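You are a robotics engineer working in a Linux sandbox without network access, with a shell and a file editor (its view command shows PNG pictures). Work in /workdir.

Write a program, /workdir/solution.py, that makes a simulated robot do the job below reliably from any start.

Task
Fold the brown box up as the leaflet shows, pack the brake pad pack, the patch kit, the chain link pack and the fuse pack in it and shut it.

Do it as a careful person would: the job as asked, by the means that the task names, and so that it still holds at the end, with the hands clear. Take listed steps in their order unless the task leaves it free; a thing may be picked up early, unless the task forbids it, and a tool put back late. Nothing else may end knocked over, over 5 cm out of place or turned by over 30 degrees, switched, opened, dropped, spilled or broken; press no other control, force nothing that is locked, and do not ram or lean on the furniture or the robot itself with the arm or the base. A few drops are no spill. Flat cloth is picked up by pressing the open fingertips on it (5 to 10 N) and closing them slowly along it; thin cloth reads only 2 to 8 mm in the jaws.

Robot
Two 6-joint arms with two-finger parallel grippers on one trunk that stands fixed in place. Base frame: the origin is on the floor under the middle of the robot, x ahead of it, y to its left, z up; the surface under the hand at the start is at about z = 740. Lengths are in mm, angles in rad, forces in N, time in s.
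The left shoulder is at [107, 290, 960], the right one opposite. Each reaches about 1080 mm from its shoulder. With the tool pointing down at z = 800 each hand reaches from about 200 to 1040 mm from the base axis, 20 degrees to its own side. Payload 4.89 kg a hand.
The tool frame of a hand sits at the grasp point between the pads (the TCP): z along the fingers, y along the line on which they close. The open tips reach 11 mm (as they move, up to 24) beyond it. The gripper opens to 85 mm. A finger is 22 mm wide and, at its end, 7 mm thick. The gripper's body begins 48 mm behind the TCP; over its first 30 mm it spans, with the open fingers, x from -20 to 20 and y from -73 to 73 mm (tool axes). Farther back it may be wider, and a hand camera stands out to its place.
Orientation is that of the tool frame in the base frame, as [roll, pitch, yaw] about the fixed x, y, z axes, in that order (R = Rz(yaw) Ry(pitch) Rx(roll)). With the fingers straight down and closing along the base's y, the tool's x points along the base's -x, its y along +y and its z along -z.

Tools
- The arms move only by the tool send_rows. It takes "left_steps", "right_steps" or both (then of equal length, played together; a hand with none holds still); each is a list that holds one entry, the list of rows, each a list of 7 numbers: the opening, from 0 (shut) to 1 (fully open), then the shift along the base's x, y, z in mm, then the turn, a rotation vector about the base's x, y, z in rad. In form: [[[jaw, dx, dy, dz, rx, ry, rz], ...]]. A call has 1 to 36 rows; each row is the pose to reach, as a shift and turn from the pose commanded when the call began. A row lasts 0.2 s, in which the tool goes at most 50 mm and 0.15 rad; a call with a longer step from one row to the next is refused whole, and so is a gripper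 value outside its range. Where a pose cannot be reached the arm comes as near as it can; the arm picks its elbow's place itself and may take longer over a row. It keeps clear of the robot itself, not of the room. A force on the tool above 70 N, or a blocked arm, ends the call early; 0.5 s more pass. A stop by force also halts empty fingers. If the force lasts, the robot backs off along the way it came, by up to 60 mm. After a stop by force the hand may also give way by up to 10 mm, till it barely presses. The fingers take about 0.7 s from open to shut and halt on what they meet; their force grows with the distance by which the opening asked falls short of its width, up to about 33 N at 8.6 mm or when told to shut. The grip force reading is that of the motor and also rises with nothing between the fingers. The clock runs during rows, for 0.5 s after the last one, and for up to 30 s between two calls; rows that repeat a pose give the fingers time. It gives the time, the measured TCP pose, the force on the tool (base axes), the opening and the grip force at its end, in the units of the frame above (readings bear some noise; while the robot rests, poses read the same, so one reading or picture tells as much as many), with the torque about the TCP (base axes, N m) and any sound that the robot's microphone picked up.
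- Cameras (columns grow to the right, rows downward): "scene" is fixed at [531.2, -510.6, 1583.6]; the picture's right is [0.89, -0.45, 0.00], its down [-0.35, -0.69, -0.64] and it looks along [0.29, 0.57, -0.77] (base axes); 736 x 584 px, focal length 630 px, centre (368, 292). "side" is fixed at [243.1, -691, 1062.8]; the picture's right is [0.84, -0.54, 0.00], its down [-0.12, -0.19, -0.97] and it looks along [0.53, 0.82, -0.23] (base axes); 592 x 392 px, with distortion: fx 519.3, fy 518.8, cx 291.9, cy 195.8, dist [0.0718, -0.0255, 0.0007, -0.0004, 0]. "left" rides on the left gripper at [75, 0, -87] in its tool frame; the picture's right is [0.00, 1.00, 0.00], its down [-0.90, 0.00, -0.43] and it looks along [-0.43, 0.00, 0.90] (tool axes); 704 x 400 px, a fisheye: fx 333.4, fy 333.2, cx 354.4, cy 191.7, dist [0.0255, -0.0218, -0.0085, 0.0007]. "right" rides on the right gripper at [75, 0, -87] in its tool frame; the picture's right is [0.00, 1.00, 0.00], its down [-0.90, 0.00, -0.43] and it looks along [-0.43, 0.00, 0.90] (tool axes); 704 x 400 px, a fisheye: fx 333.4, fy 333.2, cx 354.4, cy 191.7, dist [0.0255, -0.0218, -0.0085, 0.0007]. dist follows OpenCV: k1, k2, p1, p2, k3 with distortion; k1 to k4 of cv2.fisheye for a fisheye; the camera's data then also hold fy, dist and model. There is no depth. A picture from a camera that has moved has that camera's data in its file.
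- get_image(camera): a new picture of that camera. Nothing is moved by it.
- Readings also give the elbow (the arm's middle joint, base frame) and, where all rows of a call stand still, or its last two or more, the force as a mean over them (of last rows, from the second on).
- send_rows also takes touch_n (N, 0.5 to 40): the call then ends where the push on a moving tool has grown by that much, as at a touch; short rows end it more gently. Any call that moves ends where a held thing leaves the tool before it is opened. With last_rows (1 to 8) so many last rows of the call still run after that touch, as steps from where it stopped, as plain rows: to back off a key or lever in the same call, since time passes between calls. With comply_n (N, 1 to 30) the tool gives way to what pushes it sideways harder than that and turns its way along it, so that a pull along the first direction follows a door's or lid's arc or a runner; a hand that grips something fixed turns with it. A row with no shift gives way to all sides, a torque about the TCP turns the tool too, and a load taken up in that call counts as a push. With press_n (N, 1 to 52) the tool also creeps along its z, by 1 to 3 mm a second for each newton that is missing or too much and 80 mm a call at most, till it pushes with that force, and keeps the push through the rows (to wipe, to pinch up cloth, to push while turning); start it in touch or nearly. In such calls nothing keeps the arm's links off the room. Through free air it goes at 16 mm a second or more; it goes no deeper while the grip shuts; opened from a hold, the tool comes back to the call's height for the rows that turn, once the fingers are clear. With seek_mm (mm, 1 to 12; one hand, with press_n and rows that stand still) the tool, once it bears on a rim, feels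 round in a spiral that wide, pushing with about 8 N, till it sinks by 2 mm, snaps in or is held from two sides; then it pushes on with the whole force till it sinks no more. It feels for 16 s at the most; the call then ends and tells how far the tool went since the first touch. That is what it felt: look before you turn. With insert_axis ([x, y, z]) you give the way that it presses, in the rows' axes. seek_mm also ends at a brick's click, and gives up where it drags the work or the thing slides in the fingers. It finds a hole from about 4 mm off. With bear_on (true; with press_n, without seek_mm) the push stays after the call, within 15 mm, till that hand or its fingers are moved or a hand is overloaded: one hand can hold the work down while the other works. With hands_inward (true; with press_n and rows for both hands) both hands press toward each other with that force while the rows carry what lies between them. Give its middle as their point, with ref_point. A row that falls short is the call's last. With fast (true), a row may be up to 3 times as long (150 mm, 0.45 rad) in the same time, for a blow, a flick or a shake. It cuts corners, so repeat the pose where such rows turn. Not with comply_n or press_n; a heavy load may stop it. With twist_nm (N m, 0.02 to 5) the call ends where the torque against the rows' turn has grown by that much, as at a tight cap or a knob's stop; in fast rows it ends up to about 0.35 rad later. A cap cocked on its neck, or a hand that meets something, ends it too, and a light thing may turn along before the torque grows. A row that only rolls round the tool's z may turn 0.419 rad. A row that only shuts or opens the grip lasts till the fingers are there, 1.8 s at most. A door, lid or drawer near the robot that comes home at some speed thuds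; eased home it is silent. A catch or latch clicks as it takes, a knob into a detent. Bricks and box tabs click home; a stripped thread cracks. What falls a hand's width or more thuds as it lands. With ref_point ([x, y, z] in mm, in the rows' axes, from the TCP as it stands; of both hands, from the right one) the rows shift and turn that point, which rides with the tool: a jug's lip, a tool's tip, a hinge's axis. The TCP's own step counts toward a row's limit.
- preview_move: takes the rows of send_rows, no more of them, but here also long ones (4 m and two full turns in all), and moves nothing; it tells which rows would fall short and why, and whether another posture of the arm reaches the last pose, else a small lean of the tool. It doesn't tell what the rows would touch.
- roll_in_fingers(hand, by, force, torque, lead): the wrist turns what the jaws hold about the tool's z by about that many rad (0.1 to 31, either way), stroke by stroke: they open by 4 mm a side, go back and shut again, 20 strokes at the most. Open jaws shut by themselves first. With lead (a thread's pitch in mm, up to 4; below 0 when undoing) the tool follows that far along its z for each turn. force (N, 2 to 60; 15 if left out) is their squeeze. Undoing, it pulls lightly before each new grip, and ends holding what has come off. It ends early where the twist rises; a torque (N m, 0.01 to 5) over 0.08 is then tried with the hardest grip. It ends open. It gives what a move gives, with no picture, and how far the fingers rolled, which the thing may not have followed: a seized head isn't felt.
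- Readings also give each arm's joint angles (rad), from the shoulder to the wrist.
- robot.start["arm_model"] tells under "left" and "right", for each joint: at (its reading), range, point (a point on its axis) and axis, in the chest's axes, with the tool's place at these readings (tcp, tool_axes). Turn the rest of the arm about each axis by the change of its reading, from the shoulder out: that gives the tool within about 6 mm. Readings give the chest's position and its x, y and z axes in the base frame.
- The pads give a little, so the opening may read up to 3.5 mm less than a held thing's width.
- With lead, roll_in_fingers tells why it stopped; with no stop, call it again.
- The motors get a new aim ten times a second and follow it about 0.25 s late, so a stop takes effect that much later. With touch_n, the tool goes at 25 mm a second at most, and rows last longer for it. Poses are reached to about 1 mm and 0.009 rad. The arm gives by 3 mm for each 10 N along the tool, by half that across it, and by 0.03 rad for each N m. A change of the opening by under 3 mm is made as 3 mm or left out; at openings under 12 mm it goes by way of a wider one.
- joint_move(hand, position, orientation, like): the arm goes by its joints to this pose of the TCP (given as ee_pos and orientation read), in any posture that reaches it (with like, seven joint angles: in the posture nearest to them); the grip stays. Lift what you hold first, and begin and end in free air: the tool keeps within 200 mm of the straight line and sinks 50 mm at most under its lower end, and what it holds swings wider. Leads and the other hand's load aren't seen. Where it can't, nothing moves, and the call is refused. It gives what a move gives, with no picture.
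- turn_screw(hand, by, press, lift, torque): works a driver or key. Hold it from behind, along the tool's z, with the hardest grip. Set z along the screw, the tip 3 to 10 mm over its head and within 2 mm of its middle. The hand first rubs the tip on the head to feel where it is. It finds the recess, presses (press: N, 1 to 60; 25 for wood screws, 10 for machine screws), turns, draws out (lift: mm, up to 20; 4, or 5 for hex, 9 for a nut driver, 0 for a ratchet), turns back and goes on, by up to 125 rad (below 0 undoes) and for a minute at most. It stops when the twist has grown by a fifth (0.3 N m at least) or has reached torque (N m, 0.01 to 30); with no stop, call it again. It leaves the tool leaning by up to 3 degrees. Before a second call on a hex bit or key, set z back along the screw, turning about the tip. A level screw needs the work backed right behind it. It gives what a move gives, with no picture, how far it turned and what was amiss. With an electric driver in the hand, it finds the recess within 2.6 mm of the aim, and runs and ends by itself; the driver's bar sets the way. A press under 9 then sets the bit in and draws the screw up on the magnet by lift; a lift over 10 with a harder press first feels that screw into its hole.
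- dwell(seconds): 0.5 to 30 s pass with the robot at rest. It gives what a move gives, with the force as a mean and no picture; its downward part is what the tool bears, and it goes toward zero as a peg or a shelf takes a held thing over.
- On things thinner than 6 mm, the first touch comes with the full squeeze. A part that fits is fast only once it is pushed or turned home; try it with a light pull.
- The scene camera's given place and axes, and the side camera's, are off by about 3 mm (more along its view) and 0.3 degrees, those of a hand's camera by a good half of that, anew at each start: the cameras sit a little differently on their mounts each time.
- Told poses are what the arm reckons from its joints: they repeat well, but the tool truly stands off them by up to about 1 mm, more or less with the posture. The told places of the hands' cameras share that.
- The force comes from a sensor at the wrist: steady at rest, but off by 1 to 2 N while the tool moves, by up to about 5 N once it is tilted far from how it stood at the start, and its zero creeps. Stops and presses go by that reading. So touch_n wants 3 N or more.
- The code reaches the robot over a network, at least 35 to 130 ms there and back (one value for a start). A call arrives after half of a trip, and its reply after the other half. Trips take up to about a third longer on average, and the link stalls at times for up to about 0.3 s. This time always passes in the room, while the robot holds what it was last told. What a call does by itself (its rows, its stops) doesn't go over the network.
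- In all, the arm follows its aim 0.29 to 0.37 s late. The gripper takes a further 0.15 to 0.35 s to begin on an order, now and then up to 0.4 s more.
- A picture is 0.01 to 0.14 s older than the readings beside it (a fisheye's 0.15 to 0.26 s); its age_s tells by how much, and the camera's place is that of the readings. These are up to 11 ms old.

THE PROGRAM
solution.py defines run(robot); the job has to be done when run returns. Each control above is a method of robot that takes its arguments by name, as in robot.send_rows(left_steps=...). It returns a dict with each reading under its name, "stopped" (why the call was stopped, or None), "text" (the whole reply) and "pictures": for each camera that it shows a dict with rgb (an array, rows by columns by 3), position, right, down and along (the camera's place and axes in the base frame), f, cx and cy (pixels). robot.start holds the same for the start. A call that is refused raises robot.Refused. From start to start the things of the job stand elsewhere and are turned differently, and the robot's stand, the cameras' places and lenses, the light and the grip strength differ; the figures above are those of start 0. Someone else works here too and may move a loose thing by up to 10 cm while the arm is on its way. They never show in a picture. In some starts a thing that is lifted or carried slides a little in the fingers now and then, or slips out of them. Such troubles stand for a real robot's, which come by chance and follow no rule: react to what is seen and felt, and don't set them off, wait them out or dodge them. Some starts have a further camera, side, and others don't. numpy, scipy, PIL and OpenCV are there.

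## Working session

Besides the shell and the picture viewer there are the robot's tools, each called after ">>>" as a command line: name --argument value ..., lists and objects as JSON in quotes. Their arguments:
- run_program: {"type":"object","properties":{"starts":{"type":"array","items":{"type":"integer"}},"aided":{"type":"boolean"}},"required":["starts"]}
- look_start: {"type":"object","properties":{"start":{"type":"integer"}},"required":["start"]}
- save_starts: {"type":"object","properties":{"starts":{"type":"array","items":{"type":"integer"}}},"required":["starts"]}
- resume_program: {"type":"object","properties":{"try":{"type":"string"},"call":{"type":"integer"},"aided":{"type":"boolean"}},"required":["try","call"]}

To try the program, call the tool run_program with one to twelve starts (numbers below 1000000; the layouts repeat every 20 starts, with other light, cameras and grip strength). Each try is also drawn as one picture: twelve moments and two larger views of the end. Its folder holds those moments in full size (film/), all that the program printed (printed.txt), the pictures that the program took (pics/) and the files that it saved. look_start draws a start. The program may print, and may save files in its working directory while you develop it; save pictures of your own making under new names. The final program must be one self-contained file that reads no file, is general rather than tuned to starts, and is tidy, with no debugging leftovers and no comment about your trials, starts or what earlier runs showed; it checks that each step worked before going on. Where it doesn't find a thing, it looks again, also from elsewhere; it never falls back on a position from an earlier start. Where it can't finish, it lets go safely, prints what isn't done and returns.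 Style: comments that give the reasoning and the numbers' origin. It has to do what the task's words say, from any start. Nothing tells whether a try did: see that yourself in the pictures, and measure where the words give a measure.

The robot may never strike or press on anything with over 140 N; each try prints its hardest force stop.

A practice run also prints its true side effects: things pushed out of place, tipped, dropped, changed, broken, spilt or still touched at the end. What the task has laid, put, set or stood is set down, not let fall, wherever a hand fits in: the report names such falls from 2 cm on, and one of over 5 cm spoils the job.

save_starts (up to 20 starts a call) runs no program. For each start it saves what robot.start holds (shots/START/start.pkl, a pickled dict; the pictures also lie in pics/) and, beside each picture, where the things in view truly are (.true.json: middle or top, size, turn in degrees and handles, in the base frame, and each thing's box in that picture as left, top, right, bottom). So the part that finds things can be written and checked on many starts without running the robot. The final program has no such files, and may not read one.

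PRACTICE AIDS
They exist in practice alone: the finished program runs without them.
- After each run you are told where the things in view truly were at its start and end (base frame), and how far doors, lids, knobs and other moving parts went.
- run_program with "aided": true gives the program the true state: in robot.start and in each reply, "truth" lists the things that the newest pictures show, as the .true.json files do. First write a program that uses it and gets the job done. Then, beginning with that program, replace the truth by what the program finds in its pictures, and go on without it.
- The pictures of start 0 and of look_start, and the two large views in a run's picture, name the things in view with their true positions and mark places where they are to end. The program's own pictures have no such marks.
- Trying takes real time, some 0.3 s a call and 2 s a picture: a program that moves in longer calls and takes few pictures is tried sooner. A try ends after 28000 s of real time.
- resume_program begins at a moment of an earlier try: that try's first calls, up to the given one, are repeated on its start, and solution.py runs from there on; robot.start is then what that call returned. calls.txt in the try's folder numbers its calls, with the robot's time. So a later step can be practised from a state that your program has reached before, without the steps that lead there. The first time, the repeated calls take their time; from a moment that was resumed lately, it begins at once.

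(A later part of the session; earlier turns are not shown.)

View /tmp/ends20.png

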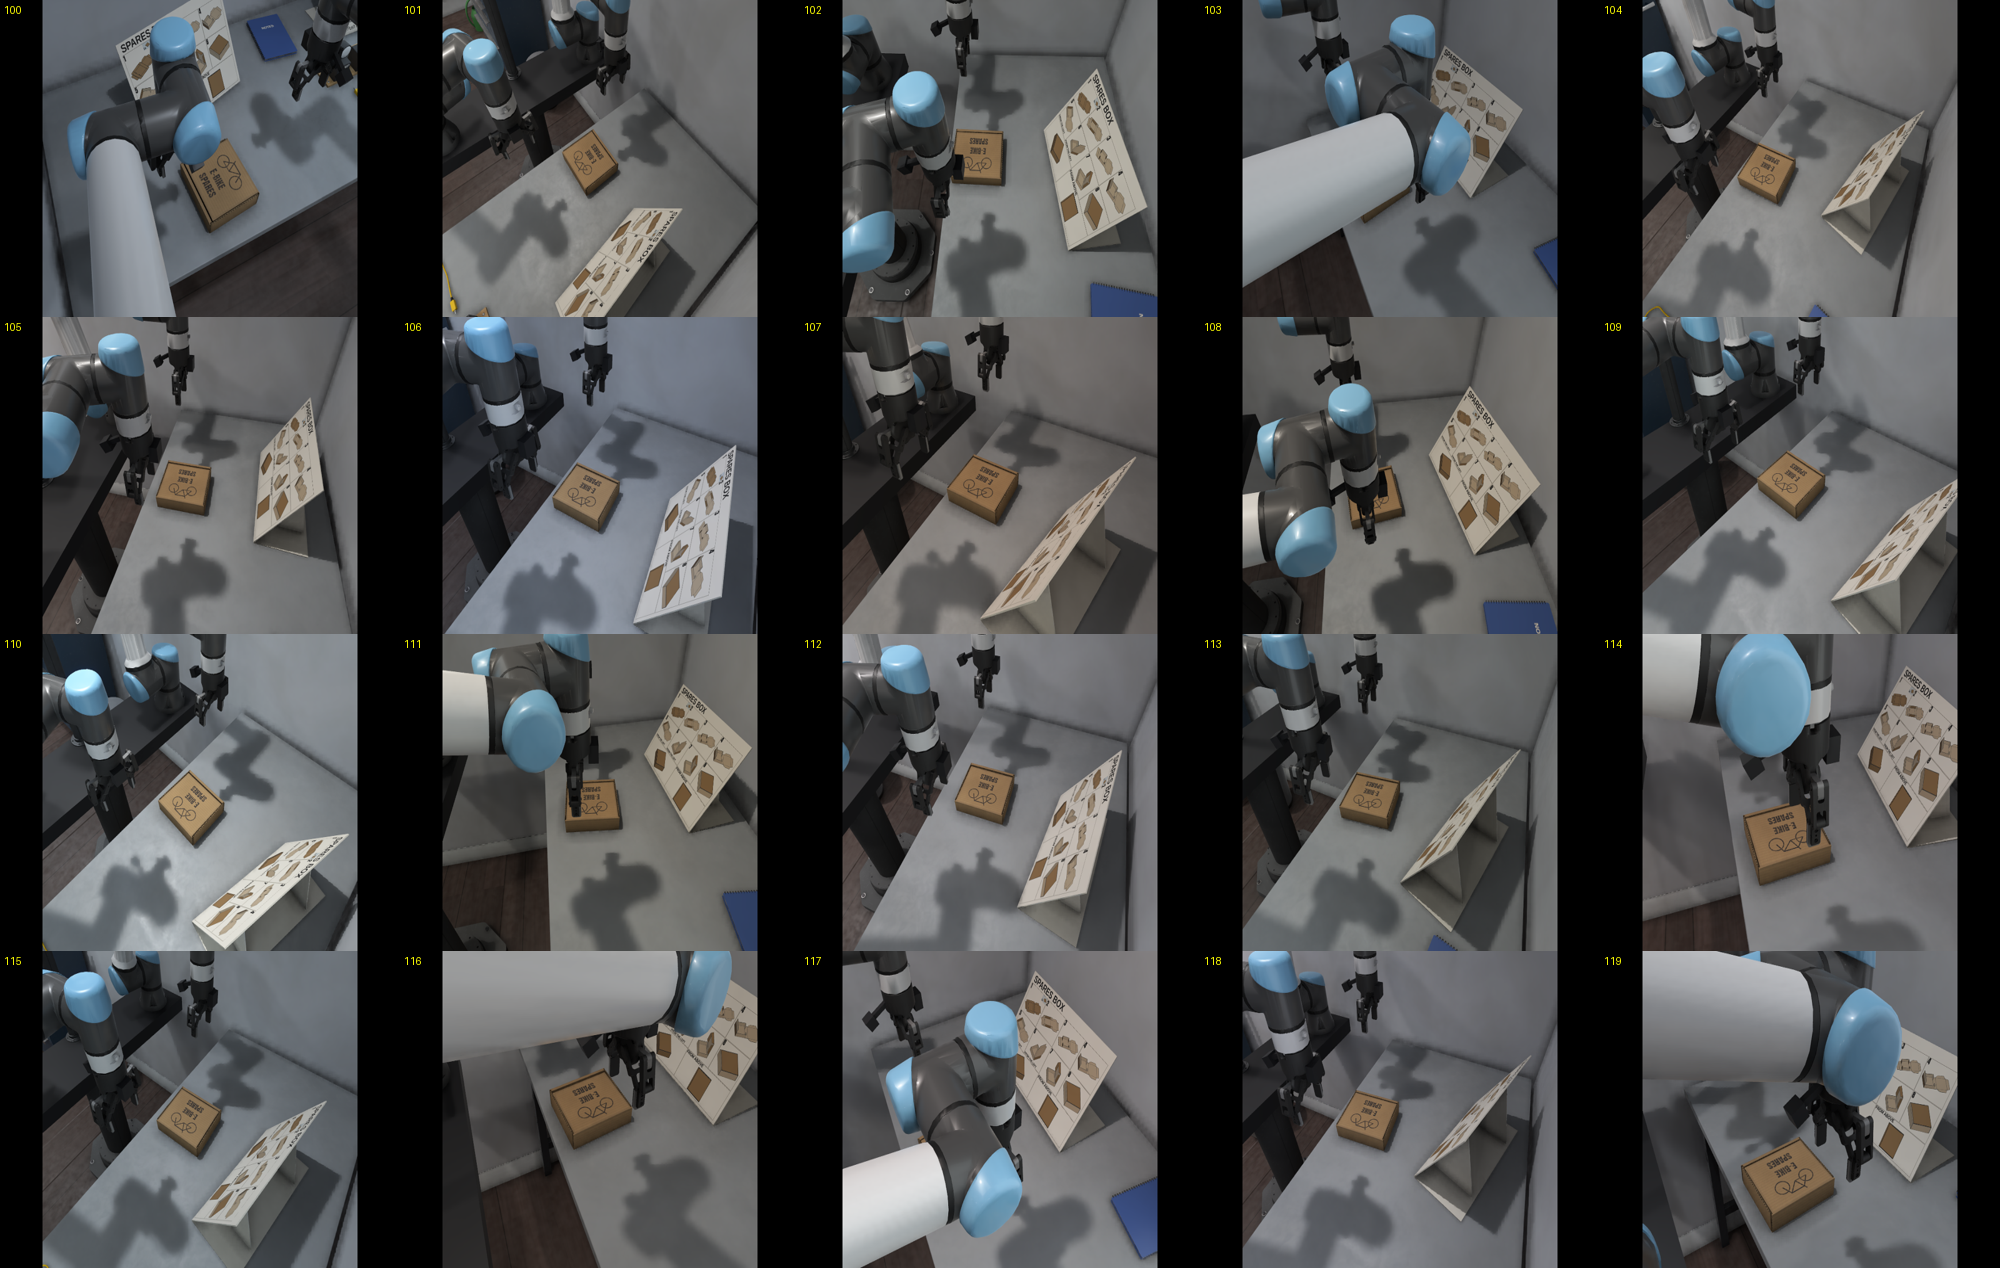

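```bash
cd /workdir && sed -n 1,420p solution.py
```

```text
"""Fold a mailer box up from its flat blank, pack four packs in it and shut it.

The blank is light and slides under 0.3 N, so one hand pins it to the table while the other folds.
The hand cameras measure the box anew after every pinning and check every fold.

Lengths are in mm, angles in degrees, forces in N. The box's frame has its origin on the table under
the middle of the box's floor: u points to the far side wall, v to the front wall (the left hand's
end, with the lid at the right hand's end) and z up.
"""
import math
import re
from collections import namedtuple

import cv2
import numpy as np
from scipy.optimize import least_squares
from scipy.spatial.transform import Rotation

UP = np.array([0.0, 0.0, 1.0])


class Trouble(Exception):
    """A step did not go as expected."""


def require(condition, complaint):
    if not condition:
        raise Trouble(complaint)


def turned(rotation_vector):
    """Rotation matrix for a rotation vector given in degrees."""
    return cv2.Rodrigues(np.radians(np.asarray(rotation_vector, float)))[0]


def heading(angle):
    return np.array([math.cos(math.radians(angle)), math.sin(math.radians(angle))])


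def wrapped(angle, period=360):
    return (angle + period / 2) % period - period / 2


def along_outline(corners, spacing):
    """Points about `spacing` apart round a closed outline, and the outline's direction at each."""
    points, directions = [], []
    for a, b in zip(corners, np.roll(corners, -1, axis=0)):
        length = np.linalg.norm(b - a)
        count = max(1, round(length / spacing))
        points += [a + (b - a) * (i + 0.5) / count for i in range(count)]
        directions += [(b - a) / length] * count
    return np.array(points), np.array(directions)


# ------------------------------------------------------------------------------------------------
# The things. Their sizes were measured on pictures of them.
# ------------------------------------------------------------------------------------------------

CARD = 3.0          # thickness; the creases lie at half of it
WALL_HEIGHT = 51.0
HALF_U, HALF_V = 96.5, 86.5     # the floor, from its middle to the creases

# A panel turns up about the crease through `hinge`; flat, it extends `length` from there along `out`.
Panel = namedtuple('Panel', 'parent hinge out length outline')


def cut_blank():
    """The blank's panels, parents first, with their outlines as they lie flat."""
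    panels = {}

    def add(name, parent, hinge, out, outline):
        hinge, out, outline = (np.array(x, float) for x in (hinge, out, outline))
        panels[name] = Panel(parent, hinge, out, ((outline - hinge) @ out).max(), outline)

    def mirrored(half):
        return half + [(-u, v) for u, v in reversed(half)]

    add('floor', None, (0, 0), (0, 1), mirrored([(HALF_U, -HALF_V), (HALF_U, HALF_V)]))
    add('front wall', 'floor', (0, HALF_V), (0, 1), mirrored([(HALF_U, HALF_V), (HALF_U, 136)]))
    add('wall top', 'front wall', (0, 136), (0, 1), mirrored([(93.5, 136), (93.5, 142)]))
    add('inner wall', 'wall top', (0, 142), (0, 1), mirrored([(93.5, 142), (90.5, 190)]))
    add('back wall', 'floor', (0, -HALF_V), (0, -1), mirrored([(HALF_U, -HALF_V), (HALF_U, -135.7)]))
    add('lid', 'back wall', (0, -135.7), (0, -1), mirrored([(92, -135.7), (92, -298.7)]))
    add('flap', 'lid', (0, -298.7), (0, -1), mirrored([(87, -298.7), (76, -339)]))
    for which, sign in (('near', -1), ('far', 1)):
        def sided(outline):
            return [(sign * u, v) for u, v in outline]

        side = f'{which} side'
        add(side, 'floor', (sign * HALF_U, 0), (sign, 0),
            sided([(HALF_U, -83.3), (145.5, -83.3), (145.5, 83.3), (HALF_U, 83.3)]))
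        add(f'{which} back ear', side, (sign * 121, -83.3), (0, -1),
            sided([(99.2, -83.3), (143.5, -83.3), (143.5, -122), (134, -138.7), (99.2, -138.7)]))
        add(f'{which} front ear', side, (sign * 121, 83.3), (0, 1),
            sided([(99.2, 83.3), (143.5, 83.3), (143.5, 123), (134, 142), (99.2, 142)]))
        add(f'{which} wing', 'lid', (sign * 92, -230), (sign, 0),
            sided([(92, -142), (104, -145.3), (115, -154), (133, -186), (133, -275.5), (92, -291.5)]))
    return panels


PANELS = cut_blank()
RIMS = {name: along_outline(panel.outline, 6) for name, panel in PANELS.items()}

# Length, width and height, and the colour as the least log ratios of one channel to another.
R, G, B = range(3)
PACKS = {
    'brake pad pack': ((66, 46, 20), {(R, G): 0.5, (R, B): 0.5}),
    'patch kit': ((72, 36, 21), {(G, R): 0.4, (G, B): 0.1}),
    'chain link pack': ((54, 38, 18), {(R, B): 0.75, (G, B): 0.65}),
    'fuse pack': ((56, 40, 19), {(B, R): 0.55, (B, G): 0.3}),
}


class Frame:
    """A place on the table: an origin and a turn about the vertical."""

    def __init__(self, origin, yaw):
        self.origin, self.yaw = np.array(origin, float), yaw
        self.axes = turned(UP * yaw)

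    def world(self, points):
        return np.asarray(points, float) @ self.axes.T + self.origin

    def local(self, points):
        return (np.asarray(points, float) - self.origin) @ self.axes


class Box(Frame):
    """Where the box lies and how far each crease is folded."""

    def __init__(self, origin, yaw, folds=()):
        super().__init__(origin, yaw)
        self.folds = {**dict.fromkeys(PANELS, 0.0), **dict(folds)}

    def folded(self, folds):
        return Box(self.origin, self.yaw, {**self.folds, **folds})

    def placements(self):
        """For each panel the turn and shift that take it from the flat blank into the base frame."""
        placed = {None: (self.axes, self.origin + UP * CARD / 2)}
        for name, panel in PANELS.items():
            axes, shift = placed[panel.parent]
            fold = turned(np.array([panel.out[1], -panel.out[0], 0]) * self.folds[name])
            hinge = np.append(panel.hinge, 0)
            placed[name] = (axes @ fold, shift + axes @ (hinge - fold @ hinge))
        del placed[None]
        return placed

    def rims(self):
        """Points round all panels at mid thickness, with the rim's direction and the panel's normal."""
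        parts = [(RIMS[name][0] @ axes[:, :2].T + shift, RIMS[name][1] @ axes[:, :2].T,
                  np.tile(axes[:, 2], (len(RIMS[name][0]), 1)))
                 for name, (axes, shift) in self.placements().items()]
        return [np.concatenate(part) for part in zip(*parts)]


BLOCK = np.array([(x, y, z) for z in (-0.5, 0.5) for x, y in ((-0.5, -0.5), (0.5, -0.5), (0.5, 0.5), (-0.5, 0.5))])

# A pack that has fallen and stands on edge, leans on a wall or lies on another.
Fallen = namedtuple('Fallen', 'centre axes size')


class Pack(Frame):
    """A pack that lies flat: the origin under its middle, `size` along its own axes."""

    def __init__(self, origin, yaw, size):
        super().__init__(origin, yaw)
        self.size = np.array(size, float)

    def corners(self):
        return self.world((BLOCK + UP / 2) * self.size)

    def gap_to(self, points):
        """How far the nearest of these points lies outside the pack, seen from above."""
        outside = np.abs(self.local(points)[:, :2]) - self.size[:2] / 2
        return (np.linalg.norm(np.maximum(outside, 0), axis=1) + np.minimum(outside.max(axis=1), 0)).min()


# ------------------------------------------------------------------------------------------------
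# Seeing
# ------------------------------------------------------------------------------------------------

DARK = 38               # below this brightness lie the black fingers and the lens's rim
MOUNT_SPREAD = np.array([2, 2, 3, 0.2, 0.2, 0.2])   # how far a hand camera may sit off its told place


def log_colour(picture):
    """The logarithm makes colour ratios independent of shadows; the 6 keeps black from being noise."""
    return np.log(cv2.GaussianBlur(picture['rgb'].astype(np.float32), (0, 0), 0.7) + 6)


def read(image, pixels, outside=0.0):
    """Sample an image at a 2-d array of pixel positions."""
    pixels = (pixels - 0.5).astype(np.float32)
    return cv2.remap(image, pixels[..., 0], pixels[..., 1], cv2.INTER_LINEAR, borderValue=outside)


class Camera:
    """What is learnt about one hand camera: its colour cast and how it sits on its mount."""

    def __init__(self, picture):
        # The commonest near-grey colour of a picture of the table is the table's own.
        colour = log_colour(picture)
        lit = colour[colour.mean(axis=2) > math.log(1.5 * DARK)]
        warmth = lit[:, R] - lit[:, B]
        counts, bins = np.histogram(warmth, np.arange(-0.36, 0.25, 0.03))
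        grey = np.median(lit[np.abs(warmth - bins[counts.argmax()] - 0.015) < 0.03], axis=0)
        self.cast = grey - grey.mean()
        self.mount = np.zeros(6)    # a shift and a turn, in the camera's own axes


class View:
    """One picture of a hand's fisheye camera."""

    def __init__(self, picture, camera):
        self.picture, self.camera = picture, camera
        self.position = np.array(picture['position'], float)
        self.axes = np.array([picture['right'], picture['down'], picture['along']], float)
        self.colour = log_colour(picture) - camera.cast
        self.light = self.colour.mean(axis=2)
        self.lit = (self.light > math.log(DARK + 6)).astype(np.float32)
        # In light and shadow alike the card has redness 0.18 and yellowness 0.28, the table 0 and 0, and the
        # floor 0.13 and 0.06. That makes this 1 on card and near 0 on both; the packs have far more colour.
        redness, yellowness = self.colour[..., R] - self.colour[..., G], self.colour[..., G] - self.colour[..., B]
        self.card = (np.clip((yellowness - 0.3 * redness) / 0.23, 0, 1)
                     * (redness > -0.1) * (redness + yellowness < 0.96)).astype(np.float32)

    def project(self, points, mount=None):
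        mount = self.camera.mount if mount is None else mount
        seen = ((points - self.position) @ self.axes.T - mount[:3]) @ turned(mount[3:])
        radius = np.hypot(seen[..., 0], seen[..., 1]) + 1e-9
        angle = np.arctan2(radius, seen[..., 2])
        # The lens's polynomial holds within the picture, which ends at 1.1 rad.
        bent = angle * np.polyval([*self.picture['dist'][::-1], 1], np.minimum(angle, 1.2) ** 2)
        return (seen[..., :2] * (bent / radius)[..., None] * (self.picture['f'], self.picture['fy'])
                + (self.picture['cx'], self.picture['cy']))

    def normals(self, points, directions):
        """In the picture, the unit vectors across lines that pass through the points."""
        across = (self.project(points + directions) - self.project(points))[:, ::-1] * (1, -1)
        return across / (np.linalg.norm(across, axis=1, keepdims=True) + 1e-9)

    def on_level(self, pixels, z):
        """The points at height z that these pixels show (the lens taken as ideal: a first guess)."""
        bent = (np.asarray(pixels, float) - (self.picture['cx'], self.picture['cy'])) / self.picture['f']
        angle = np.linalg.norm(bent, axis=-1, keepdims=True) + 1e-9
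        rays = np.concatenate([bent / angle * np.sin(angle), np.cos(angle)], axis=-1) @ self.axes
        return self.position + rays * (z - self.position[2]) / np.minimum(rays[..., 2:], -0.1)

    def silhouette(self, box):
        mask = np.zeros(self.card.shape, np.float32)
        for name, (axes, shift) in box.placements().items():
            outline = self.project(RIMS[name][0] @ axes[:, :2].T + shift) - 0.5
            cv2.fillPoly(mask, [np.round(outline * 8).astype(np.int32)], 1, shift=3)
        # The closing covers the slits between the panels.
        return cv2.morphologyEx(mask, cv2.MORPH_CLOSE, np.ones((5, 5), np.uint8))


def table_grid(centre, half_size, cell):
    """Points on the level of `centre`, x along the first index and y along the second."""
    offsets = np.arange(-half_size, half_size + cell / 2, cell)
    x, y = np.meshgrid(offsets, offsets, indexing='ij')
    return np.stack([x, y, 0 * x], axis=-1) + centre


def spot_box(views, guess, shift, turn):
    """Coarse search within `shift` and `turn` of a guess: card inside the outline, none round it."""
    cell, size = 5, 400     # the blank reaches 350 from the box's origin
    turns = np.arange(-turn, turn + 1, 3)
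    scores = 0
    for view in views:
        pixels = view.project(table_grid(guess.origin, size + shift, cell))
        seen = read((view.card - 0.5) * view.lit, pixels)
        # The box as it would cover the table from this camera.
        shape = np.zeros((2 * size // cell + 1,) * 2, np.float32)
        for name, (axes, offset) in guess.placements().items():
            corners = PANELS[name].outline @ axes[:, :2].T + offset - view.position
            corners *= (guess.origin[2] - view.position[2]) / np.minimum(corners[:, 2:], -20)
            cells = (corners + view.position - guess.origin + size)[:, 1::-1] / cell
            cv2.fillPoly(shape, [np.round(cells * 8).astype(np.int32)], 1, shift=3)
        template = 3 * shape - 2 * cv2.dilate(shape, np.ones((9, 9), np.uint8))
        middle = (size / cell, size / cell)
        scores = scores + np.array([cv2.matchTemplate(
            seen, cv2.warpAffine(template, cv2.getRotationMatrix2D(middle, float(angle), 1), shape.shape),
            cv2.TM_CCORR) for angle in turns])
    k, i, j = np.unravel_index(scores.argmax(), scores.shape)
    return Box(guess.origin + (i * cell - shift, j * cell - shift, 0), wrapped(guess.yaw + turns[k]), guess.folds)


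# The rim points `index` on the panel faces `face` were seen at `pixels`, with these outward normals.
Marks = namedtuple('Marks', 'index face pixels normals expected')


def find_marks(view, box, search):
    """Where the card gives way to the table, within `search` pixels of the box's expected outline."""
    points, directions, faces = box.rims()
    pixels, normals = view.project(points), view.normals(points, directions)
    probes = pixels[:, None] + normals[:, None] * np.array([-3, 3, -7, 7])[:, None]
    covered = read(view.silhouette(box), probes, outside=0.5)
    outward = np.where(covered[:, 0] > covered[:, 1], 1, -1)
    on_outline = ((np.abs(covered[:, 0] - covered[:, 1]) > 0.9) & (covered[:, 2:].min(axis=1) == 0)
                  & (read(view.lit, probes).min(axis=1) > 0.5))
    index = np.flatnonzero(on_outline)
    if not len(index):
        return Marks(index, np.zeros(0), np.zeros((0, 2)), np.zeros((0, 2)), 0)
    normals = normals[index] * outward[index, None]
    # Of the card's two faces, the outline follows the one that lies farther out in the picture.
    half = (view.project(points[index] + faces[index] * CARD / 2) - pixels[index])
    face = np.sign((half * normals).sum(axis=1))
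    pixels = pixels[index] + half * face[:, None]

    offsets = np.arange(-search - 3, search + 3.1, 0.5)
    line = pixels[:, None] + normals[:, None] * offsets[:, None]
    card, lit = read(view.card, line, outside=0.5), read(view.lit, line)
    # A crossing of the half level counts if there is card 3 px inside it and bare table 3 px outside.
    before, after = card[:, 6:-7], card[:, 7:-6]
    crossing = ((before >= 0.5) & (after < 0.5) & (card[:, :-13] > 0.7) & (card[:, 13:] < 0.3)
                & (lit[:, 13:] > 0.9))
    found = offsets[6:-7] + 0.5 * (before - 0.5) / np.maximum(before - after, 1e-6)
    nearest = np.where(crossing, np.abs(found), np.inf).argmin(axis=1)
    rows = np.flatnonzero(crossing.any(axis=1))
    pixels = pixels[rows] + normals[rows] * found[rows, nearest[rows], None]
    return Marks(index[rows], face[rows], pixels, normals[rows], len(index))


# `spread` is the uncertainty of the box's place, `share` the part of the outline found where expected.
Fit = namedtuple('Fit', 'box mounts matched share spread')


def fit_box(views, guess, loose, level=False, cameras=()):
    """Fit the box's outline to the pictures.

    loose: the folds to fit, each with how far it may be off the guess.
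    level: also fit the table's height.
    cameras: also fit how these sit on their mounts.
    """
    spreads = np.concatenate([[50, 50, 30 if level else 1e-3, 20], list(loose.values()),
                              *[MOUNT_SPREAD] * len(cameras)])

    def unpack(scaled):
        x = scaled * spreads
        folds = {name: guess.folds[name] + change for name, change in zip(loose, x[4:])}
        mounts = dict(zip(cameras, x[4 + len(loose):].reshape(-1, 6)))
        return Box(guess.origin + x[:3], guess.yaw + x[3], {**guess.folds, **folds}), mounts

    def misses(scaled):
        box, mounts = unpack(scaled)
        points, _, faces = box.rims()
        return np.concatenate([
            ((view.project(points[m.index] + faces[m.index] * m.face[:, None] * CARD / 2,
                           mounts.get(view.camera)) - m.pixels) * m.normals).sum(axis=1)
            for view, m in zip(views, marks)])

    scaled = np.zeros(len(spreads))
    for search in (14, 8, 4, 3):
        marks = [find_marks(view, unpack(scaled)[0], search) for view in views]
        miss = misses(scaled)
        slopes = np.array([(misses(scaled + 1e-4 * unit) - miss) / 1e-4 for unit in np.eye(len(scaled))]).T
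        change = np.zeros(len(scaled))
        for _ in range(6):
            # Cauchy weights mute stray marks. Neighbouring marks share their errors, so four count as one.
            weights = 0.25 / (1 + ((miss + slopes @ change) / (search / 4)) ** 2)
            information = slopes.T @ (slopes * weights[:, None]) + np.eye(len(scaled))
            change = -np.linalg.solve(information, slopes.T @ (weights * miss) + scaled)
        scaled = scaled + change
    matched = int((np.abs(misses(scaled)) < 1.5).sum())
    x, y, _, yaw = np.sqrt(np.diag(np.linalg.inv(information)))[:4] * spreads[:4]
    return Fit(*unpack(scaled), matched, matched / max(1, sum(m.expected for m in marks)),
               max(x, y, math.radians(yaw) * HALF_U))


def pack_patches(view, name, level):
    """The patches of a pack's colour and roughly its size: where each lies at that level, and its rim's pixels."""
    (length, width, height), ratios = PACKS[name]
    mask = np.all([view.colour[..., a] - view.colour[..., b] > least for (a, b), least in ratios.items()], axis=0)
    # The print cuts a pack's colour into pieces, which the closing joins again; specks go first.
    mask = cv2.morphologyEx(cv2.medianBlur(mask.astype(np.uint8), 3), cv2.MORPH_CLOSE, np.ones((7, 7), np.uint8))
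    for contour in cv2.findContours(mask, cv2.RETR_EXTERNAL, cv2.CHAIN_APPROX_SIMPLE)[0]:
        hull = cv2.convexHull(contour)
        middle = view.on_level(hull[:, 0].mean(axis=0), level + height / 2)
        area = cv2.contourArea(hull) * (np.linalg.norm(middle - view.position) / view.picture['f']) ** 2
        if 0.25 < area / (length * width) < 3:
            rim = hull[:, 0] + 0.5
            yield middle, np.concatenate([np.linspace(a, b, 1 + int(np.linalg.norm(b - a) / 3), endpoint=False)
                                          for a, b in zip(rim, np.roll(rim, -1, axis=0))])


def beyond_outline(view, corners, rim):
    """How far (px) each rim pixel lies outside the outline of the block with these corners."""
    corners = view.project(corners)
    corners = corners[cv2.convexHull(corners.astype(np.float32), returnPoints=False)[:, 0]]
    normals = (np.roll(corners, -1, axis=0) - corners)[:, ::-1] * (1, -1)
    normals /= np.linalg.norm(normals, axis=1, keepdims=True) + 1e-9
    return (rim @ normals.T - (corners * normals).sum(axis=1)).max(axis=1)


def fit_block(misses, starts):
    """The best fit from any of these starts, and its mean miss. The blur may take up to 2 px off a patch."""
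    free = [np.inf] * len(starts[0])
    fits = [least_squares(lambda x: misses(x[:-1]) + x[-1], (*start, 1), loss='soft_l1', max_nfev=30,
                          bounds=(-np.array(free + [1]), free + [2])) for start in starts]
    best = min(fits, key=lambda fit: fit.cost)
    return best.x[:-1], np.abs(best.fun).mean()


def find_pack(view, name, level, plausible):
    """The pack lying flat at that level, and how badly (px) it fits the picture; (None, inf) if it is unseen.

    plausible: tells for a place whether the pack may be there, as other things share its colour.
    """
    def pack(x):
        return Pack((x[0], x[1], level), x[2], PACKS[name][0])

    best = None, math.inf
    for middle, rim in pack_patches(view, name, level):
        if plausible(middle):
            x, error = fit_block(lambda x: beyond_outline(view, pack(x).corners(), rim),
                                 [(*middle[:2], yaw) for yaw in (0, 45, 90, 135)])
            if error < best[1]:
                best = pack(x), error
```

```bash
cd /workdir && python3 - <<'E'
from PIL import Image
M=Image.new('RGB',(1280,800))
for i,r in enumerate(['runs/041_start103','runs/043_start117']):
    im=Image.open(r+'/film.png').convert('RGB')
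    M.paste(im.crop((0,600,1280,1000)),(0,400*i))
M.save('/tmp/two_ends.png')
E
```

```text
(no output)
```

View /tmp/two_ends.png

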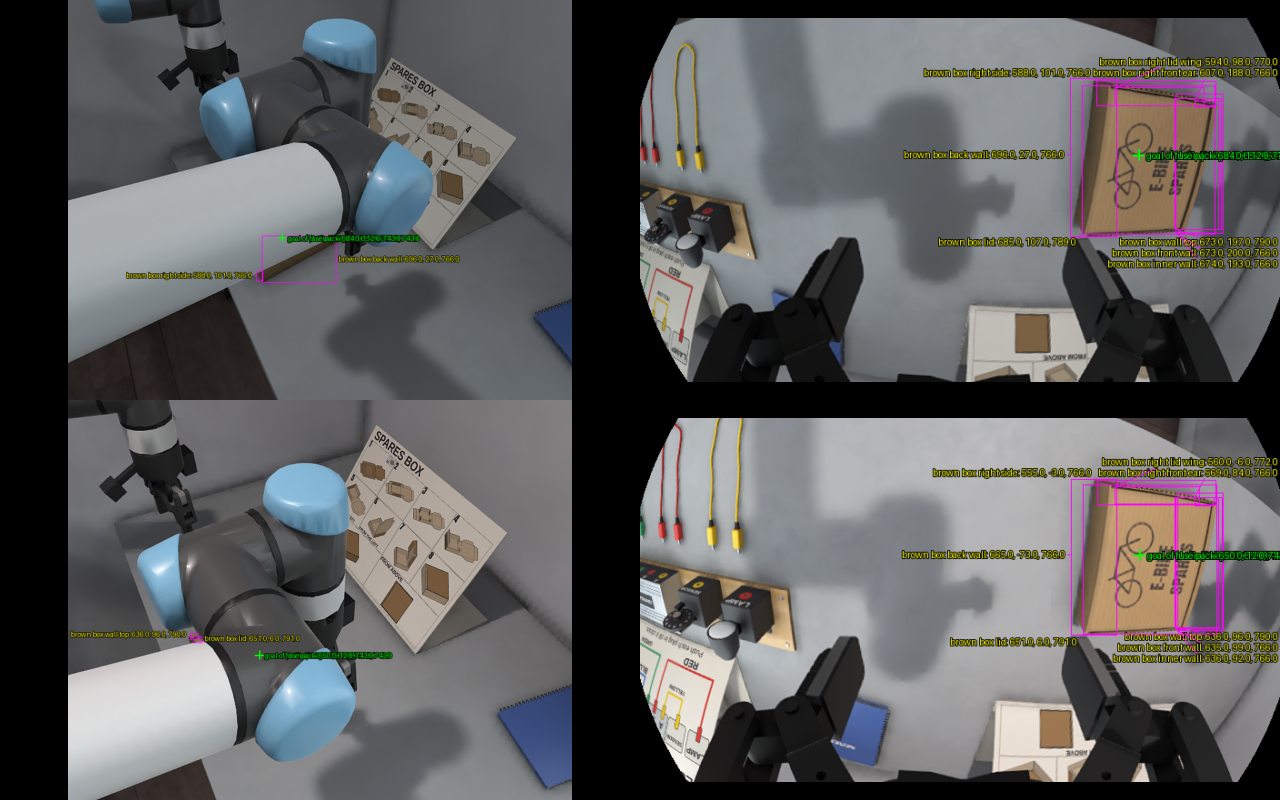

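```bash
cd /workdir && sed -n 420,880p solution.py
```

```text
                best = pack(x), error
    return best


def find_fallen_pack(views, name, near):
    """The pack in any attitude, which takes views from several places; (None, inf) if it is unseen."""
    def pack(x):
        return Fallen(x[:3], turned(UP * x[3]) @ turned((0, x[4], 0)) @ turned((x[5], 0, 0)), np.array(PACKS[name][0]))

    def misses(x):
        centre, axes, size = pack(x)
        return np.concatenate([beyond_outline(view, centre + (BLOCK * size) @ axes.T, rim) for view, rim in rims])

    rims = [(view, rim) for view in views for middle, rim in pack_patches(view, name, near[2])
            if math.dist(middle[:2], near[:2]) < 50]
    if len(rims) < 2:
        return None, math.inf
    x, error = fit_block(misses, [(*near + 25 * UP, yaw, pitch, roll) for yaw in (0, 45, 90, 135)
                                  for pitch in (-35, 35) for roll in (0, 60, 120)])
    return pack(x), error


def find_table_edge(views, axis, positions, span, level):
    """Which of `positions` on this base axis has the longest straight drop in brightness over `span`.

    The positions run outward. Beyond the table's front edge lies the dark floor, beyond its left edge
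    the shaded gap to the wall. Shadows and things make only short or slanting steps.
    """
    outward, across = np.meshgrid(positions, span, indexing='ij')
    grid = np.stack([outward, across][::1 if axis == 0 else -1] + [0 * across + level], axis=-1)
    drops = []
    for view in views:
        pixels = view.project(grid)
        light, card = read(view.light, pixels, outside=np.nan), read(view.card, pixels)
        on_table = (read(view.lit, pixels) > 0.9) & (card < 0.4)
        drops.append(np.where(on_table[:-4], np.nan_to_num(np.clip(light[:-4] - light[4:], -0.12, 0.12)), 0))
    score = np.hstack(drops).mean(axis=1)
    return positions[score.argmax() + 2], score.max()


def score_folds(view, candidates, crease):
    """How well each of these boxes, which differ in the angle of one panel's crease, agrees with the picture.

    Two things count alike: card must show wherever a panel covers the table, and the brightness must
    change along the panels' cut edges, which also tells where they stand before other card.
    """
    names = ['lid', 'flap'] if crease == 'back wall' else [crease]   # the back wall hides under the lid
    covers = np.array([view.silhouette(box) > 0 for box in candidates])
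    disputed = covers.any(axis=0) & ~covers.all(axis=0)
    evidence = ((view.card - 0.5) * view.lit)[disputed]
    scores = covers[:, disputed] @ evidence / max(disputed.sum(), 1500)
    # The dark cut edge itself is thin; only wide dark areas are fingers.
    fingers = cv2.dilate(cv2.morphologyEx(1 - view.lit, cv2.MORPH_OPEN, np.ones((9, 9))), np.ones((9, 9)))
    for number, box in enumerate(candidates):
        placed, contrasts = box.placements(), []
        for name in names:
            (axes, shift), (points, directions), panel = placed[name], RIMS[name], PANELS[name]
            cut = (points - panel.hinge) @ panel.out > 1
            points, directions = points[cut] @ axes[:, :2].T + shift, directions[cut] @ axes[:, :2].T
            pixels, normals = view.project(points), view.normals(points, directions)
            line = pixels[:, None] + normals[:, None] * np.array([-4, -1.5, 0, 1.5, 4])[:, None]
            # An edge with no card on either side is a shadow's.
            contrast = np.minimum(np.ptp(read(view.light, line), axis=1) / 0.4, 1) * read(view.card, line).max(axis=1)
            contrasts += [np.where(read(fingers, line, outside=1).max(axis=1) > 0, 0.3, contrast)]
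        scores[number] += np.concatenate(contrasts).mean()
    return scores


# ------------------------------------------------------------------------------------------------
# Moving
# ------------------------------------------------------------------------------------------------

LEFT, RIGHT = 'left', 'right'
OTHER = {LEFT: RIGHT, RIGHT: LEFT}
OPEN = 85.0
FINGER_HALF_WIDTH = 11.0

# The TCP's place, the tool's axes as columns, and the opening.
Pose = namedtuple('Pose', 'position axes opening')


def tip_length(opening):
    """How far the fingertips reach beyond the TCP: their 57.5 mm links swing it from 11 (open) to 24."""
    return 11 + math.sqrt(57.5 ** 2 - (37 - (85.4 - opening) / 2) ** 2) - 44


def tool_axes(camera, lean=(0, 0)):
    """A tool that points down with its camera toward the heading `camera`, then leans its body along x and y."""
    x = np.append(heading(camera), 0)
    return turned((-lean[1], lean[0], 0)) @ np.column_stack([x, np.cross(-UP, x), -UP])


def tip_pose(frame, point, axes, opening=0.0, offset=(0, 0)):
    """The pose that puts the fingertips' middle (or the point `offset` from it, in tool axes) at `point`."""
    axes = frame.axes @ axes
    return Pose(frame.world(point) - axes @ (*offset, tip_length(opening)), axes, opening)


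def raised(pose, height):
    return pose._replace(position=pose.position + UP * height)


def carried(pose, start, end):
    """Where a pose gets to if it goes along with a frame."""
    return Pose(end.world(start.local(pose.position)), end.axes @ start.axes.T @ pose.axes, pose.opening)


def rotation_between(a, b):
    return Rotation.from_matrix(b @ a.T).as_rotvec()


class Arms:
    """Moves the hands along absolute poses."""

    def __init__(self, robot):
        self.robot, self.reply, self.clicks = robot, robot.start, 0
        self.shoulder = {hand: np.array(robot.start['arm_model'][hand]['point'][0][:2]) for hand in OTHER}
        self.aim = {hand: self.measured(hand) for hand in OTHER}

    def measured(self, hand):
        return Pose(np.array(self.reply[f'{hand}_ee_pos'], float),
                    Rotation.from_euler('xyz', self.reply[f'{hand}_orientation']).as_matrix(),
                    float(np.clip(self.reply[f'{hand}_opening'], 0, OPEN)))

    def tip(self, hand, offset=(0, 0)):
        pose = self.measured(hand)
        return pose.position + pose.axes @ (*offset, tip_length(pose.opening))

    def force(self, hand):
        return np.array(self.reply[f'{hand}_force'], float)

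    def settle(self, hand):
        """Count the next rows from where the hand truly is, which takes out the arm's standing error."""
        self.aim[hand] = self.measured(hand)._replace(opening=self.aim[hand].opening)

    def wait(self, seconds):
        self.reply = self.robot.dwell(seconds=seconds)

    def send(self, rows, **options):
        """One call with a list of poses for each hand that moves; returns why it was stopped, if it was."""
        self.reply = self.robot.send_rows(**options, **{f'{hand}_steps': [[
            [float(x) for x in (min(1, pose.opening / OPEN), *(pose.position - self.aim[hand].position),
                                *rotation_between(self.aim[hand].axes, pose.axes))]
            for pose in poses]] for hand, poses in rows.items()})
        self.clicks += self.reply['text'].count('click')
        for hand, poses in rows.items():
            self.aim[hand] = poses[-1]
            if self.reply['stopped'] or 'press_n' in options:
                self.settle(hand)
        return self.reply['stopped']

    def move(self, hand, poses, step=40, turn=0.13, **options):
        """Go through `poses` by rows of at most `step` mm and `turn` rad; True if a touch ended it."""
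        rows, last = [], self.aim[hand]
        for pose in poses:
            shift, swing = pose.position - last.position, rotation_between(last.axes, pose.axes)
            count = max(1, math.ceil(max(np.linalg.norm(shift) / step, np.linalg.norm(swing) / turn)))
            rows += [Pose(last.position + shift * i / count, turned(np.degrees(swing) * i / count) @ last.axes,
                          pose.opening) for i in range(1, count + 1)]
            last = pose
        for start in range(0, len(rows), 36):
            batch = rows[start:start + 36]
            stopped = self.send({hand: batch}, **options)
            if not stopped:
                continue
            if 'left the tool' in stopped:
                # Card that slides off a finger ends a call as a lost load does: the rest is still to do.
                # Whoever carries something checks the opening afterwards.
                row = re.search(r'row (\d+)', stopped)
                rest = rows[start + min(int(row.group(1)) if row else 1, len(batch) - 1):]
                return len(rest) < len(rows) and self.move(hand, rest, step, turn, **options)
            require('touch_n' in options and 'as was asked' in stopped, f'the {hand} hand was stopped: {stopped}')
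            return True
        return False

    def stay(self, hand, rows, opening=None, **options):
        """Keep the pose for some rows, for the fingers to open or shut or for a press to build up."""
        aim = self.aim[hand]
        self.move(hand, [aim if opening is None else aim._replace(opening=opening)] * rows, **options)

    def rise(self, hand, height):
        """Go straight up, at least far enough to undo a press, which leaves the aim up to 8 mm too deep."""
        self.move(hand, [raised(self.aim[hand], max(20, height - self.tip(hand)[2]))])
        self.settle(hand)

    def travel(self, hand, goal, height):
        """Go to `goal` with the fingertips at `height` or above on the way."""
        def lifted(pose):
            return raised(pose, max(0, height - (pose.position + pose.axes[:, 2] * tip_length(pose.opening))[2]))

        def bearing(pose):
            """The camera's heading, counted from the way to the shoulder; the wrist ends 175 from there."""
            home = self.shoulder[hand] - pose.position[:2]
            return wrapped(math.degrees(math.atan2(*pose.axes[1::-1, 0]) - math.atan2(*home[::-1])))

        start, end = lifted(self.aim[hand]), lifted(goal)
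        way = [start, end, goal]
        if abs(bearing(start) - bearing(end)) > 150:
            middle = (start.position + end.position) / 2
            home = math.degrees(math.atan2(*(self.shoulder[hand] - middle[:2])[::-1]))
            way.insert(1, Pose(middle, tool_axes(home + (bearing(start) + bearing(end)) / 2), goal.opening))
        self.move(hand, way + [goal])
        require(np.linalg.norm(self.measured(hand).position - goal.position) < 6, f'the {hand} hand fell short')
        self.settle(hand)


# ------------------------------------------------------------------------------------------------
# Planning
# ------------------------------------------------------------------------------------------------

TABLE = Frame((0, 0, 740), 0)   # the table's height until a fingertip has felt it
WRIST = 242.0                   # from the TCP back to the wrist's middle (arm model)
REACH = 885.0                   # of the wrist from the shoulder's axis; the stretched arm has 919


def forearm_side(wrist, shoulder):
    """How far left (y) the left forearm comes for these wrist places (x, y); a wall stands on that side.

    By the arm model the forearm's end lies 127 mm left of the wrist and 100 mm back along the arm,
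    and its housing adds 65 mm.
    """
    offset = wrist - shoulder
    distance = np.maximum(np.linalg.norm(offset, axis=-1), 127)
    slant = np.arctan2(offset[..., 1], offset[..., 0]) + np.arcsin(127 / distance)
    return wrist[..., 1] + 127 * np.cos(slant) - 100 * np.sin(slant) + 65


def choose_place(box, packs, shoulder, front_edge, wall):
    """The nearby place for the flat blank where all the work is in reach and has room."""
    shift_x, shift_y, yaw = (a.ravel() for a in np.meshgrid(
        np.arange(-240, 41, 10), np.arange(-80, 121, 10), box.yaw + np.arange(-40, 41, 4)))
    origin = box.origin[:2] + np.column_stack([shift_x, shift_y])
    cos, sin = np.cos(np.radians(yaw)), np.sin(np.radians(yaw))
    axes = np.moveaxis(np.array([[cos, -sin], [sin, cos]]), -1, 0)

    def placed(points):
        return origin[:, None] + np.array(points) @ axes.transpose(0, 2, 1)

    def excess(values):
        return np.maximum(values, 0).max(axis=1)

    # Where the wrists stand farthest out, in the box's frame.
    wrists = {LEFT: placed([(165, 15), (135, 125), (45, -130), (0, 300)]),
              RIGHT: placed([(135, -125), (152, -230), (62, 20)])}
    cost = sum(10 * excess(np.linalg.norm(wrists[hand] - shoulder[hand], axis=-1) - REACH) for hand in wrists)
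    cost += 10 * excess(forearm_side(wrists[LEFT], shoulder[LEFT]) + 25 - wall)
    # The floor and the lid are pressed on, so they must lie on the table; the panels round them may overhang.
    cost += 10 * excess(front_edge + 25 - placed([(-HALF_U, 136), (-HALF_U, -310)])[..., 0])
    # Only the strip that the blank covers now is known to be free. The leaflet may stand right behind
    # it and the fingers work up to 30 mm beyond the far edge, so that edge should come 45 mm nearer.
    far = (placed([(145, 135), (145, -125), (133, -275)]) - box.origin[:2]) @ box.axes[:2, 0] - (145, 145, 133)
    cost += 10 * excess(far) + excess(far + 45)
    cost += 2 * excess((box.origin[:2] - placed([(0, -339)])) @ box.axes[:2, 1] - 339)
    # The packs stay clear of the blank and of the finger that lifts its front end.
    for pack in packs:
        rim = (along_outline(pack.corners()[:4, :2], 15)[0] - origin[:, None]) @ axes
        for half_width, end in ((146, 142), (94, 193), (15, 222)):
            cost += 5 * excess(12 - np.maximum(np.abs(rim[..., 0]) - half_width, rim[..., 1] - end))
    # The arms have most room between them when the box's near side faces the robot.
    cost += 1.5 * np.abs(yaw - 5) + 0.1 * np.hypot(shift_x, shift_y)
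    best = cost.argmin()
    return Frame((*origin[best], box.origin[2]), yaw[best])


# The hand's axes in the pack's frame, the width between the pads, and how awkward that grip is.
Grip = namedtuple('Grip', 'axes width direct cost')
GRIP_PLAY = 6       # between each open pad and the pack
GRIP_HEIGHT = 7     # of the fingertips over the pack's underside


def finger_gap(pack, camera, opening, obstacles):
    """Room between the fingers (13.5 mm thick) round this pack and the nearest obstacle."""
    footprint = [(x, side * (opening / 2 + y), 0) for x in (-12, 0, 12) for y in (0, 13.5) for side in (-1, 1)]
    points = pack.world(np.array(footprint) @ turned(UP * camera).T)
    return min([other.gap_to(points) for other in obstacles], default=math.inf)


def choose_grip(pack, obstacles, shoulder, wall, cameras=(0, 90, 180, 270)):
    """The best grip for the left hand. It is direct if the pack can go into the box as it is held.

    Near the wall or far out the hand leans, always about the line on which it closes so that the pads
    stay flat on the pack, and away from its camera so that this stays clear of the table.
    """
    home = math.degrees(math.atan2(*(shoulder - pack.origin[:2])[::-1]))
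    grips = []
    for camera in cameras:
        across_length = camera % 180 != 0
        width = pack.size[0 if across_length else 1]
        bearing = abs(wrapped(pack.yaw + camera - home))
        crowding = max(0, 2 - finger_gap(pack, camera, width + 2 * GRIP_PLAY, obstacles))
        for lean in range(0, 41, 5):
            axes = tool_axes(camera, -lean * heading(camera))
            wrist = pack.world(-axes[:, 2] * (WRIST + tip_length(width)))[:2]
            misfit = max(0, np.linalg.norm(wrist - shoulder) - REACH - 15, forearm_side(wrist, shoulder) + 20 - wall)
            direct = not across_length and lean == 0
            if bearing < 168:
                grips.append(Grip(axes, width, direct,
                                  20 * (misfit + crowding) + 30 * (not direct) + lean + bearing / 10 + width / 10))
    return min(grips, key=lambda grip: grip.cost)


def choose_rescue(fallen, obstacles, table):
    """Where upright fingers get most of a fallen pack between them.

    Returns a stand-in for the pack with its origin at the fingertips and its y axis along their closing line,
    the opening that clears the pack, and the turn about that line which would lay the pack flat.
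    """
    grid = np.stack(np.meshgrid(*[np.linspace(-0.4, 0.4, 9)] * 3), axis=-1).reshape(-1, 3)
    options = []
    for side, closing in enumerate(fallen.axes.T):
        frame = Frame(fallen.centre, math.degrees(math.atan2(-closing[0], closing[1])))
        axes = frame.axes.T @ fallen.axes
        inside = (grid * fallen.size) @ axes.T
        opening = min(OPEN, np.abs(axes[1]) @ fallen.size + 2 * GRIP_PLAY - 3)
        slant = math.degrees(math.asin(min(1, abs(closing[2]))))
        roll = -wrapped(math.degrees(math.atan2(axes[0, 2], axes[2, 2])), 180) * (side != 2)
        for shift in range(-24, 25, 4):
            stand_in = Pack(frame.world((shift, 0, 0)), frame.yaw, (fallen.size[0], *[fallen.size[side]] * 2))
            # The fingertips stop over whatever is under them.
            tops = [other.origin[2] + other.size[2] + 3 for other in obstacles
                    if finger_gap(stand_in, 0, opening, [other]) < 1]
            stand_in.origin[2] = max(table + GRIP_HEIGHT, fallen.centre[2] - 12, *tops)
            held = np.mean((np.abs(inside[:, 0] - shift) < FINGER_HALF_WIDTH)
                           & (inside[:, 2] + fallen.centre[2] > stand_in.origin[2]))
            # Held by its broad faces it cannot be laid flat at once.
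            cost = slant + 25 * (side == 2) + abs(shift) / 2 - 300 * min(held, 0.2)
            options.append((cost, stand_in, opening, roll))
    return min(options, key=lambda option: option[0])[1:]


# Two rows 67 mm apart leave room for a finger between the packs and at each wall.
SLOTS = dict(zip(PACKS, ((-38, -30), (38, 37), (-38, 37), (38, -30))))
USABLE = np.array([(-85, -76), (85, 68)])   # of the floor, clear of the lid's wings and flap


def box_walls(box):
    """The four walls, as obstacles for the fingers."""
    return [Pack(box.world((u, v, 0)), box.yaw, (*size, WALL_HEIGHT)) for u, v, size in (
        (-HALF_U, 0, (3, 176)), (HALF_U, 0, (3, 176)), (0, 83.5, (196, 9)), (0, -84.5, (196, 7)))]


def choose_spot(name, box, others, inside):
    """A free spot for a pack: as near as may be to its slot, or else on the table before the front wall."""
    size = PACKS[name][0]
    if inside:
        wish, floor, turns = SLOTS[name], CARD, (0, 90)
        us, vs = np.arange(-62, 63, 4), np.arange(-54, 50, 4)
    else:
        wish, floor, turns = (0, 165), 0, (90, 0)
        us, vs = np.arange(-70, 71, 10), np.arange(155, 226, 10)
    spots = sorted([(*wish, turns[0])] + [(u, v, turn) for u in us for v in vs for turn in turns],
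                   key=lambda spot: math.dist(spot[:2], wish) + 20 * (spot[2] != turns[0]))
    for u, v, turn in spots:
        spot = Pack(box.world((u, v, floor)), box.yaw + turn, size)
        rim = along_outline(spot.corners()[:4], 10)[0]
        if (all(other.gap_to(rim) > (5 if inside else 25) for other in others)
                and finger_gap(spot, 0, size[1] + 5, others + box_walls(box)) > 2
                and (not inside or lies_within(spot, box, 4))):
            return spot
    raise Trouble(f'there is no free spot for the {name}')


def lies_within(pack, box, margin=0):
    corners = box.local(pack.corners())[:, :2]
    return bool((corners > USABLE[0] + margin).all() and (corners < USABLE[1] - margin).all())


# ------------------------------------------------------------------------------------------------
# The job
# ------------------------------------------------------------------------------------------------

TRIES = 6
CLEAR = 110         # the fingertips' height on the way
OVER_LID = 270      # the same for the right hand while the lid stands up
SLIDE_FORCE = 12    # of each hand; the table's friction is 0.4 of that
CREEP = 6           # s; a crease that is held this long stays at 0.6 of the angle it was bent to

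# A pinning hand: where it presses, how its camera is headed, how it leans, and how hard it presses.
# It leans away from the working hand, and the working hand's push passes between its fingertips.
Pin = namedtuple('Pin', 'hand u v camera lean force height opening', defaults=(42, CARD, OPEN))


class Job:
    def __init__(self, robot):
        self.robot, self.arms = robot, Arms(robot)
        self.cameras, self.packs = {}, {}
        self.box = self.place = self.wall = self.pinned = self.folds_before = None
        self.set_down, self.retries = set(), 0

    def at(self, u, v, z, axes, opening=0.0, offset=(0, 0)):
        return tip_pose(self.box, (u, v, z), axes, opening, offset)

    def travel(self, hand, goal):
        lid_is_up = hand == RIGHT and self.box is not None and self.box.folds['back wall'] > 5
        self.arms.travel(hand, goal, TABLE.origin[2] + (OVER_LID if lid_is_up else CLEAR))

    def go_home(self, hand, u=-40, out=0):
        """Stand out of the other hand's way, with the camera on the box."""
        if hand == LEFT:
            v, z = 190 + out, 170
        elif self.box.folds['back wall'] > 5:
            v, z = -290 - out, OVER_LID
        else:
            v, z = (-400 if self.pinned and self.pinned.v < -HALF_V else -230) - out, 170
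        self.travel(hand, self.at(u, v, z, tool_axes(180), OPEN))

    # ---- looking -------------------------------------------------------------------------------

    def picture(self, hand):
        picture = self.robot.get_image(camera=hand)['pictures'][hand]
        if hand not in self.cameras:
            self.cameras[hand] = Camera(picture)
        return View(picture, self.cameras[hand])

    def survey(self):
        """Find the blank, the packs, the table's front edge and the wall, and choose where to work."""
        views = []
        # From high over the table's front, then from farther out. The left hand stays well right of
        # where it starts, because the wall is not known yet.
        for stations in (((400, 280, 180), (420, -120, 180)), ((600, 250, 150), (620, -150, 210)),
                         ((720, 220, 200), (750, -150, 160))):
            for hand, (x, y, camera) in zip((RIGHT, LEFT), stations[::-1]):
                self.arms.travel(hand, tip_pose(TABLE, (x, y, 300), tool_axes(camera), OPEN), TABLE.origin[2] + 300)
                views.append(self.picture(hand))
            fit = fit_box(views, spot_box(views, Box(TABLE.world((650, 50, 0)), 0), 400, 180), {}, level=True)
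            self.box = fit.box
            for name in PACKS:
                self.see_pack(name, views)
            if fit.share > 0.4 and len(self.packs) == len(PACKS):
                break
        require(fit.share > 0.4, 'the flat blank is nowhere to be seen')
        level = self.box.origin[2]
        front_edge, contrast = find_table_edge(views, 0, np.arange(self.box.origin[0] - 60, 200, -2.5),
                                               np.arange(-400, 560, 10.0), level)
        if contrast < 0.025:    # not seen: all that is known is that the box's floor lies on the table
            front_edge = self.box.origin[0] - HALF_U - 25
        leftmost = max([self.box.origin[1] + 200] + [pack.corners()[:, 1].max() for pack in self.packs.values()])
        left_edge, contrast = find_table_edge(views, 1, np.arange(leftmost, 900, 2.5),
                                              np.arange(front_edge, front_edge + 500, 10.0), level)
        if contrast > 0.025:
            self.wall = left_edge + 20      # the width of the gap between them
        else:   # all that is known is that the things lie clear of it and that the arm started clear of it
            wrist = np.array(self.robot.start['left_ee_pos'][:2])
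            self.wall = max(leftmost + 60, forearm_side(wrist, self.arms.shoulder[LEFT]))
        self.place = choose_place(self.box, self.packs.values(), self.arms.shoulder, front_edge, self.wall)

    def calibrate(self):
        """Find how the hand cameras sit: views of the flat blank from turned hands must agree."""
        views = []
        for hand, sign in ((LEFT, 1), (RIGHT, -1)):
            for u, v, camera in ((-30, 130 * sign - 60, 180 - 90 * sign), (20, 60 * sign - 75, 180 + 50 * sign)):
                self.travel(hand, self.at(u, v, 190, tool_axes(camera), OPEN))
                views.append(self.picture(hand))
            self.go_home(hand)
            views.append(self.picture(hand))
        for camera in self.cameras.values():
            camera.mount = np.zeros(6)
        fit = fit_box(views, spot_box(views, self.box, 130, 45), {}, cameras=list(self.cameras.values()))
        require(fit.share > 0.6, 'the views of the blank do not agree')
        self.box = fit.box
        for camera, mount in fit.mounts.items():
```

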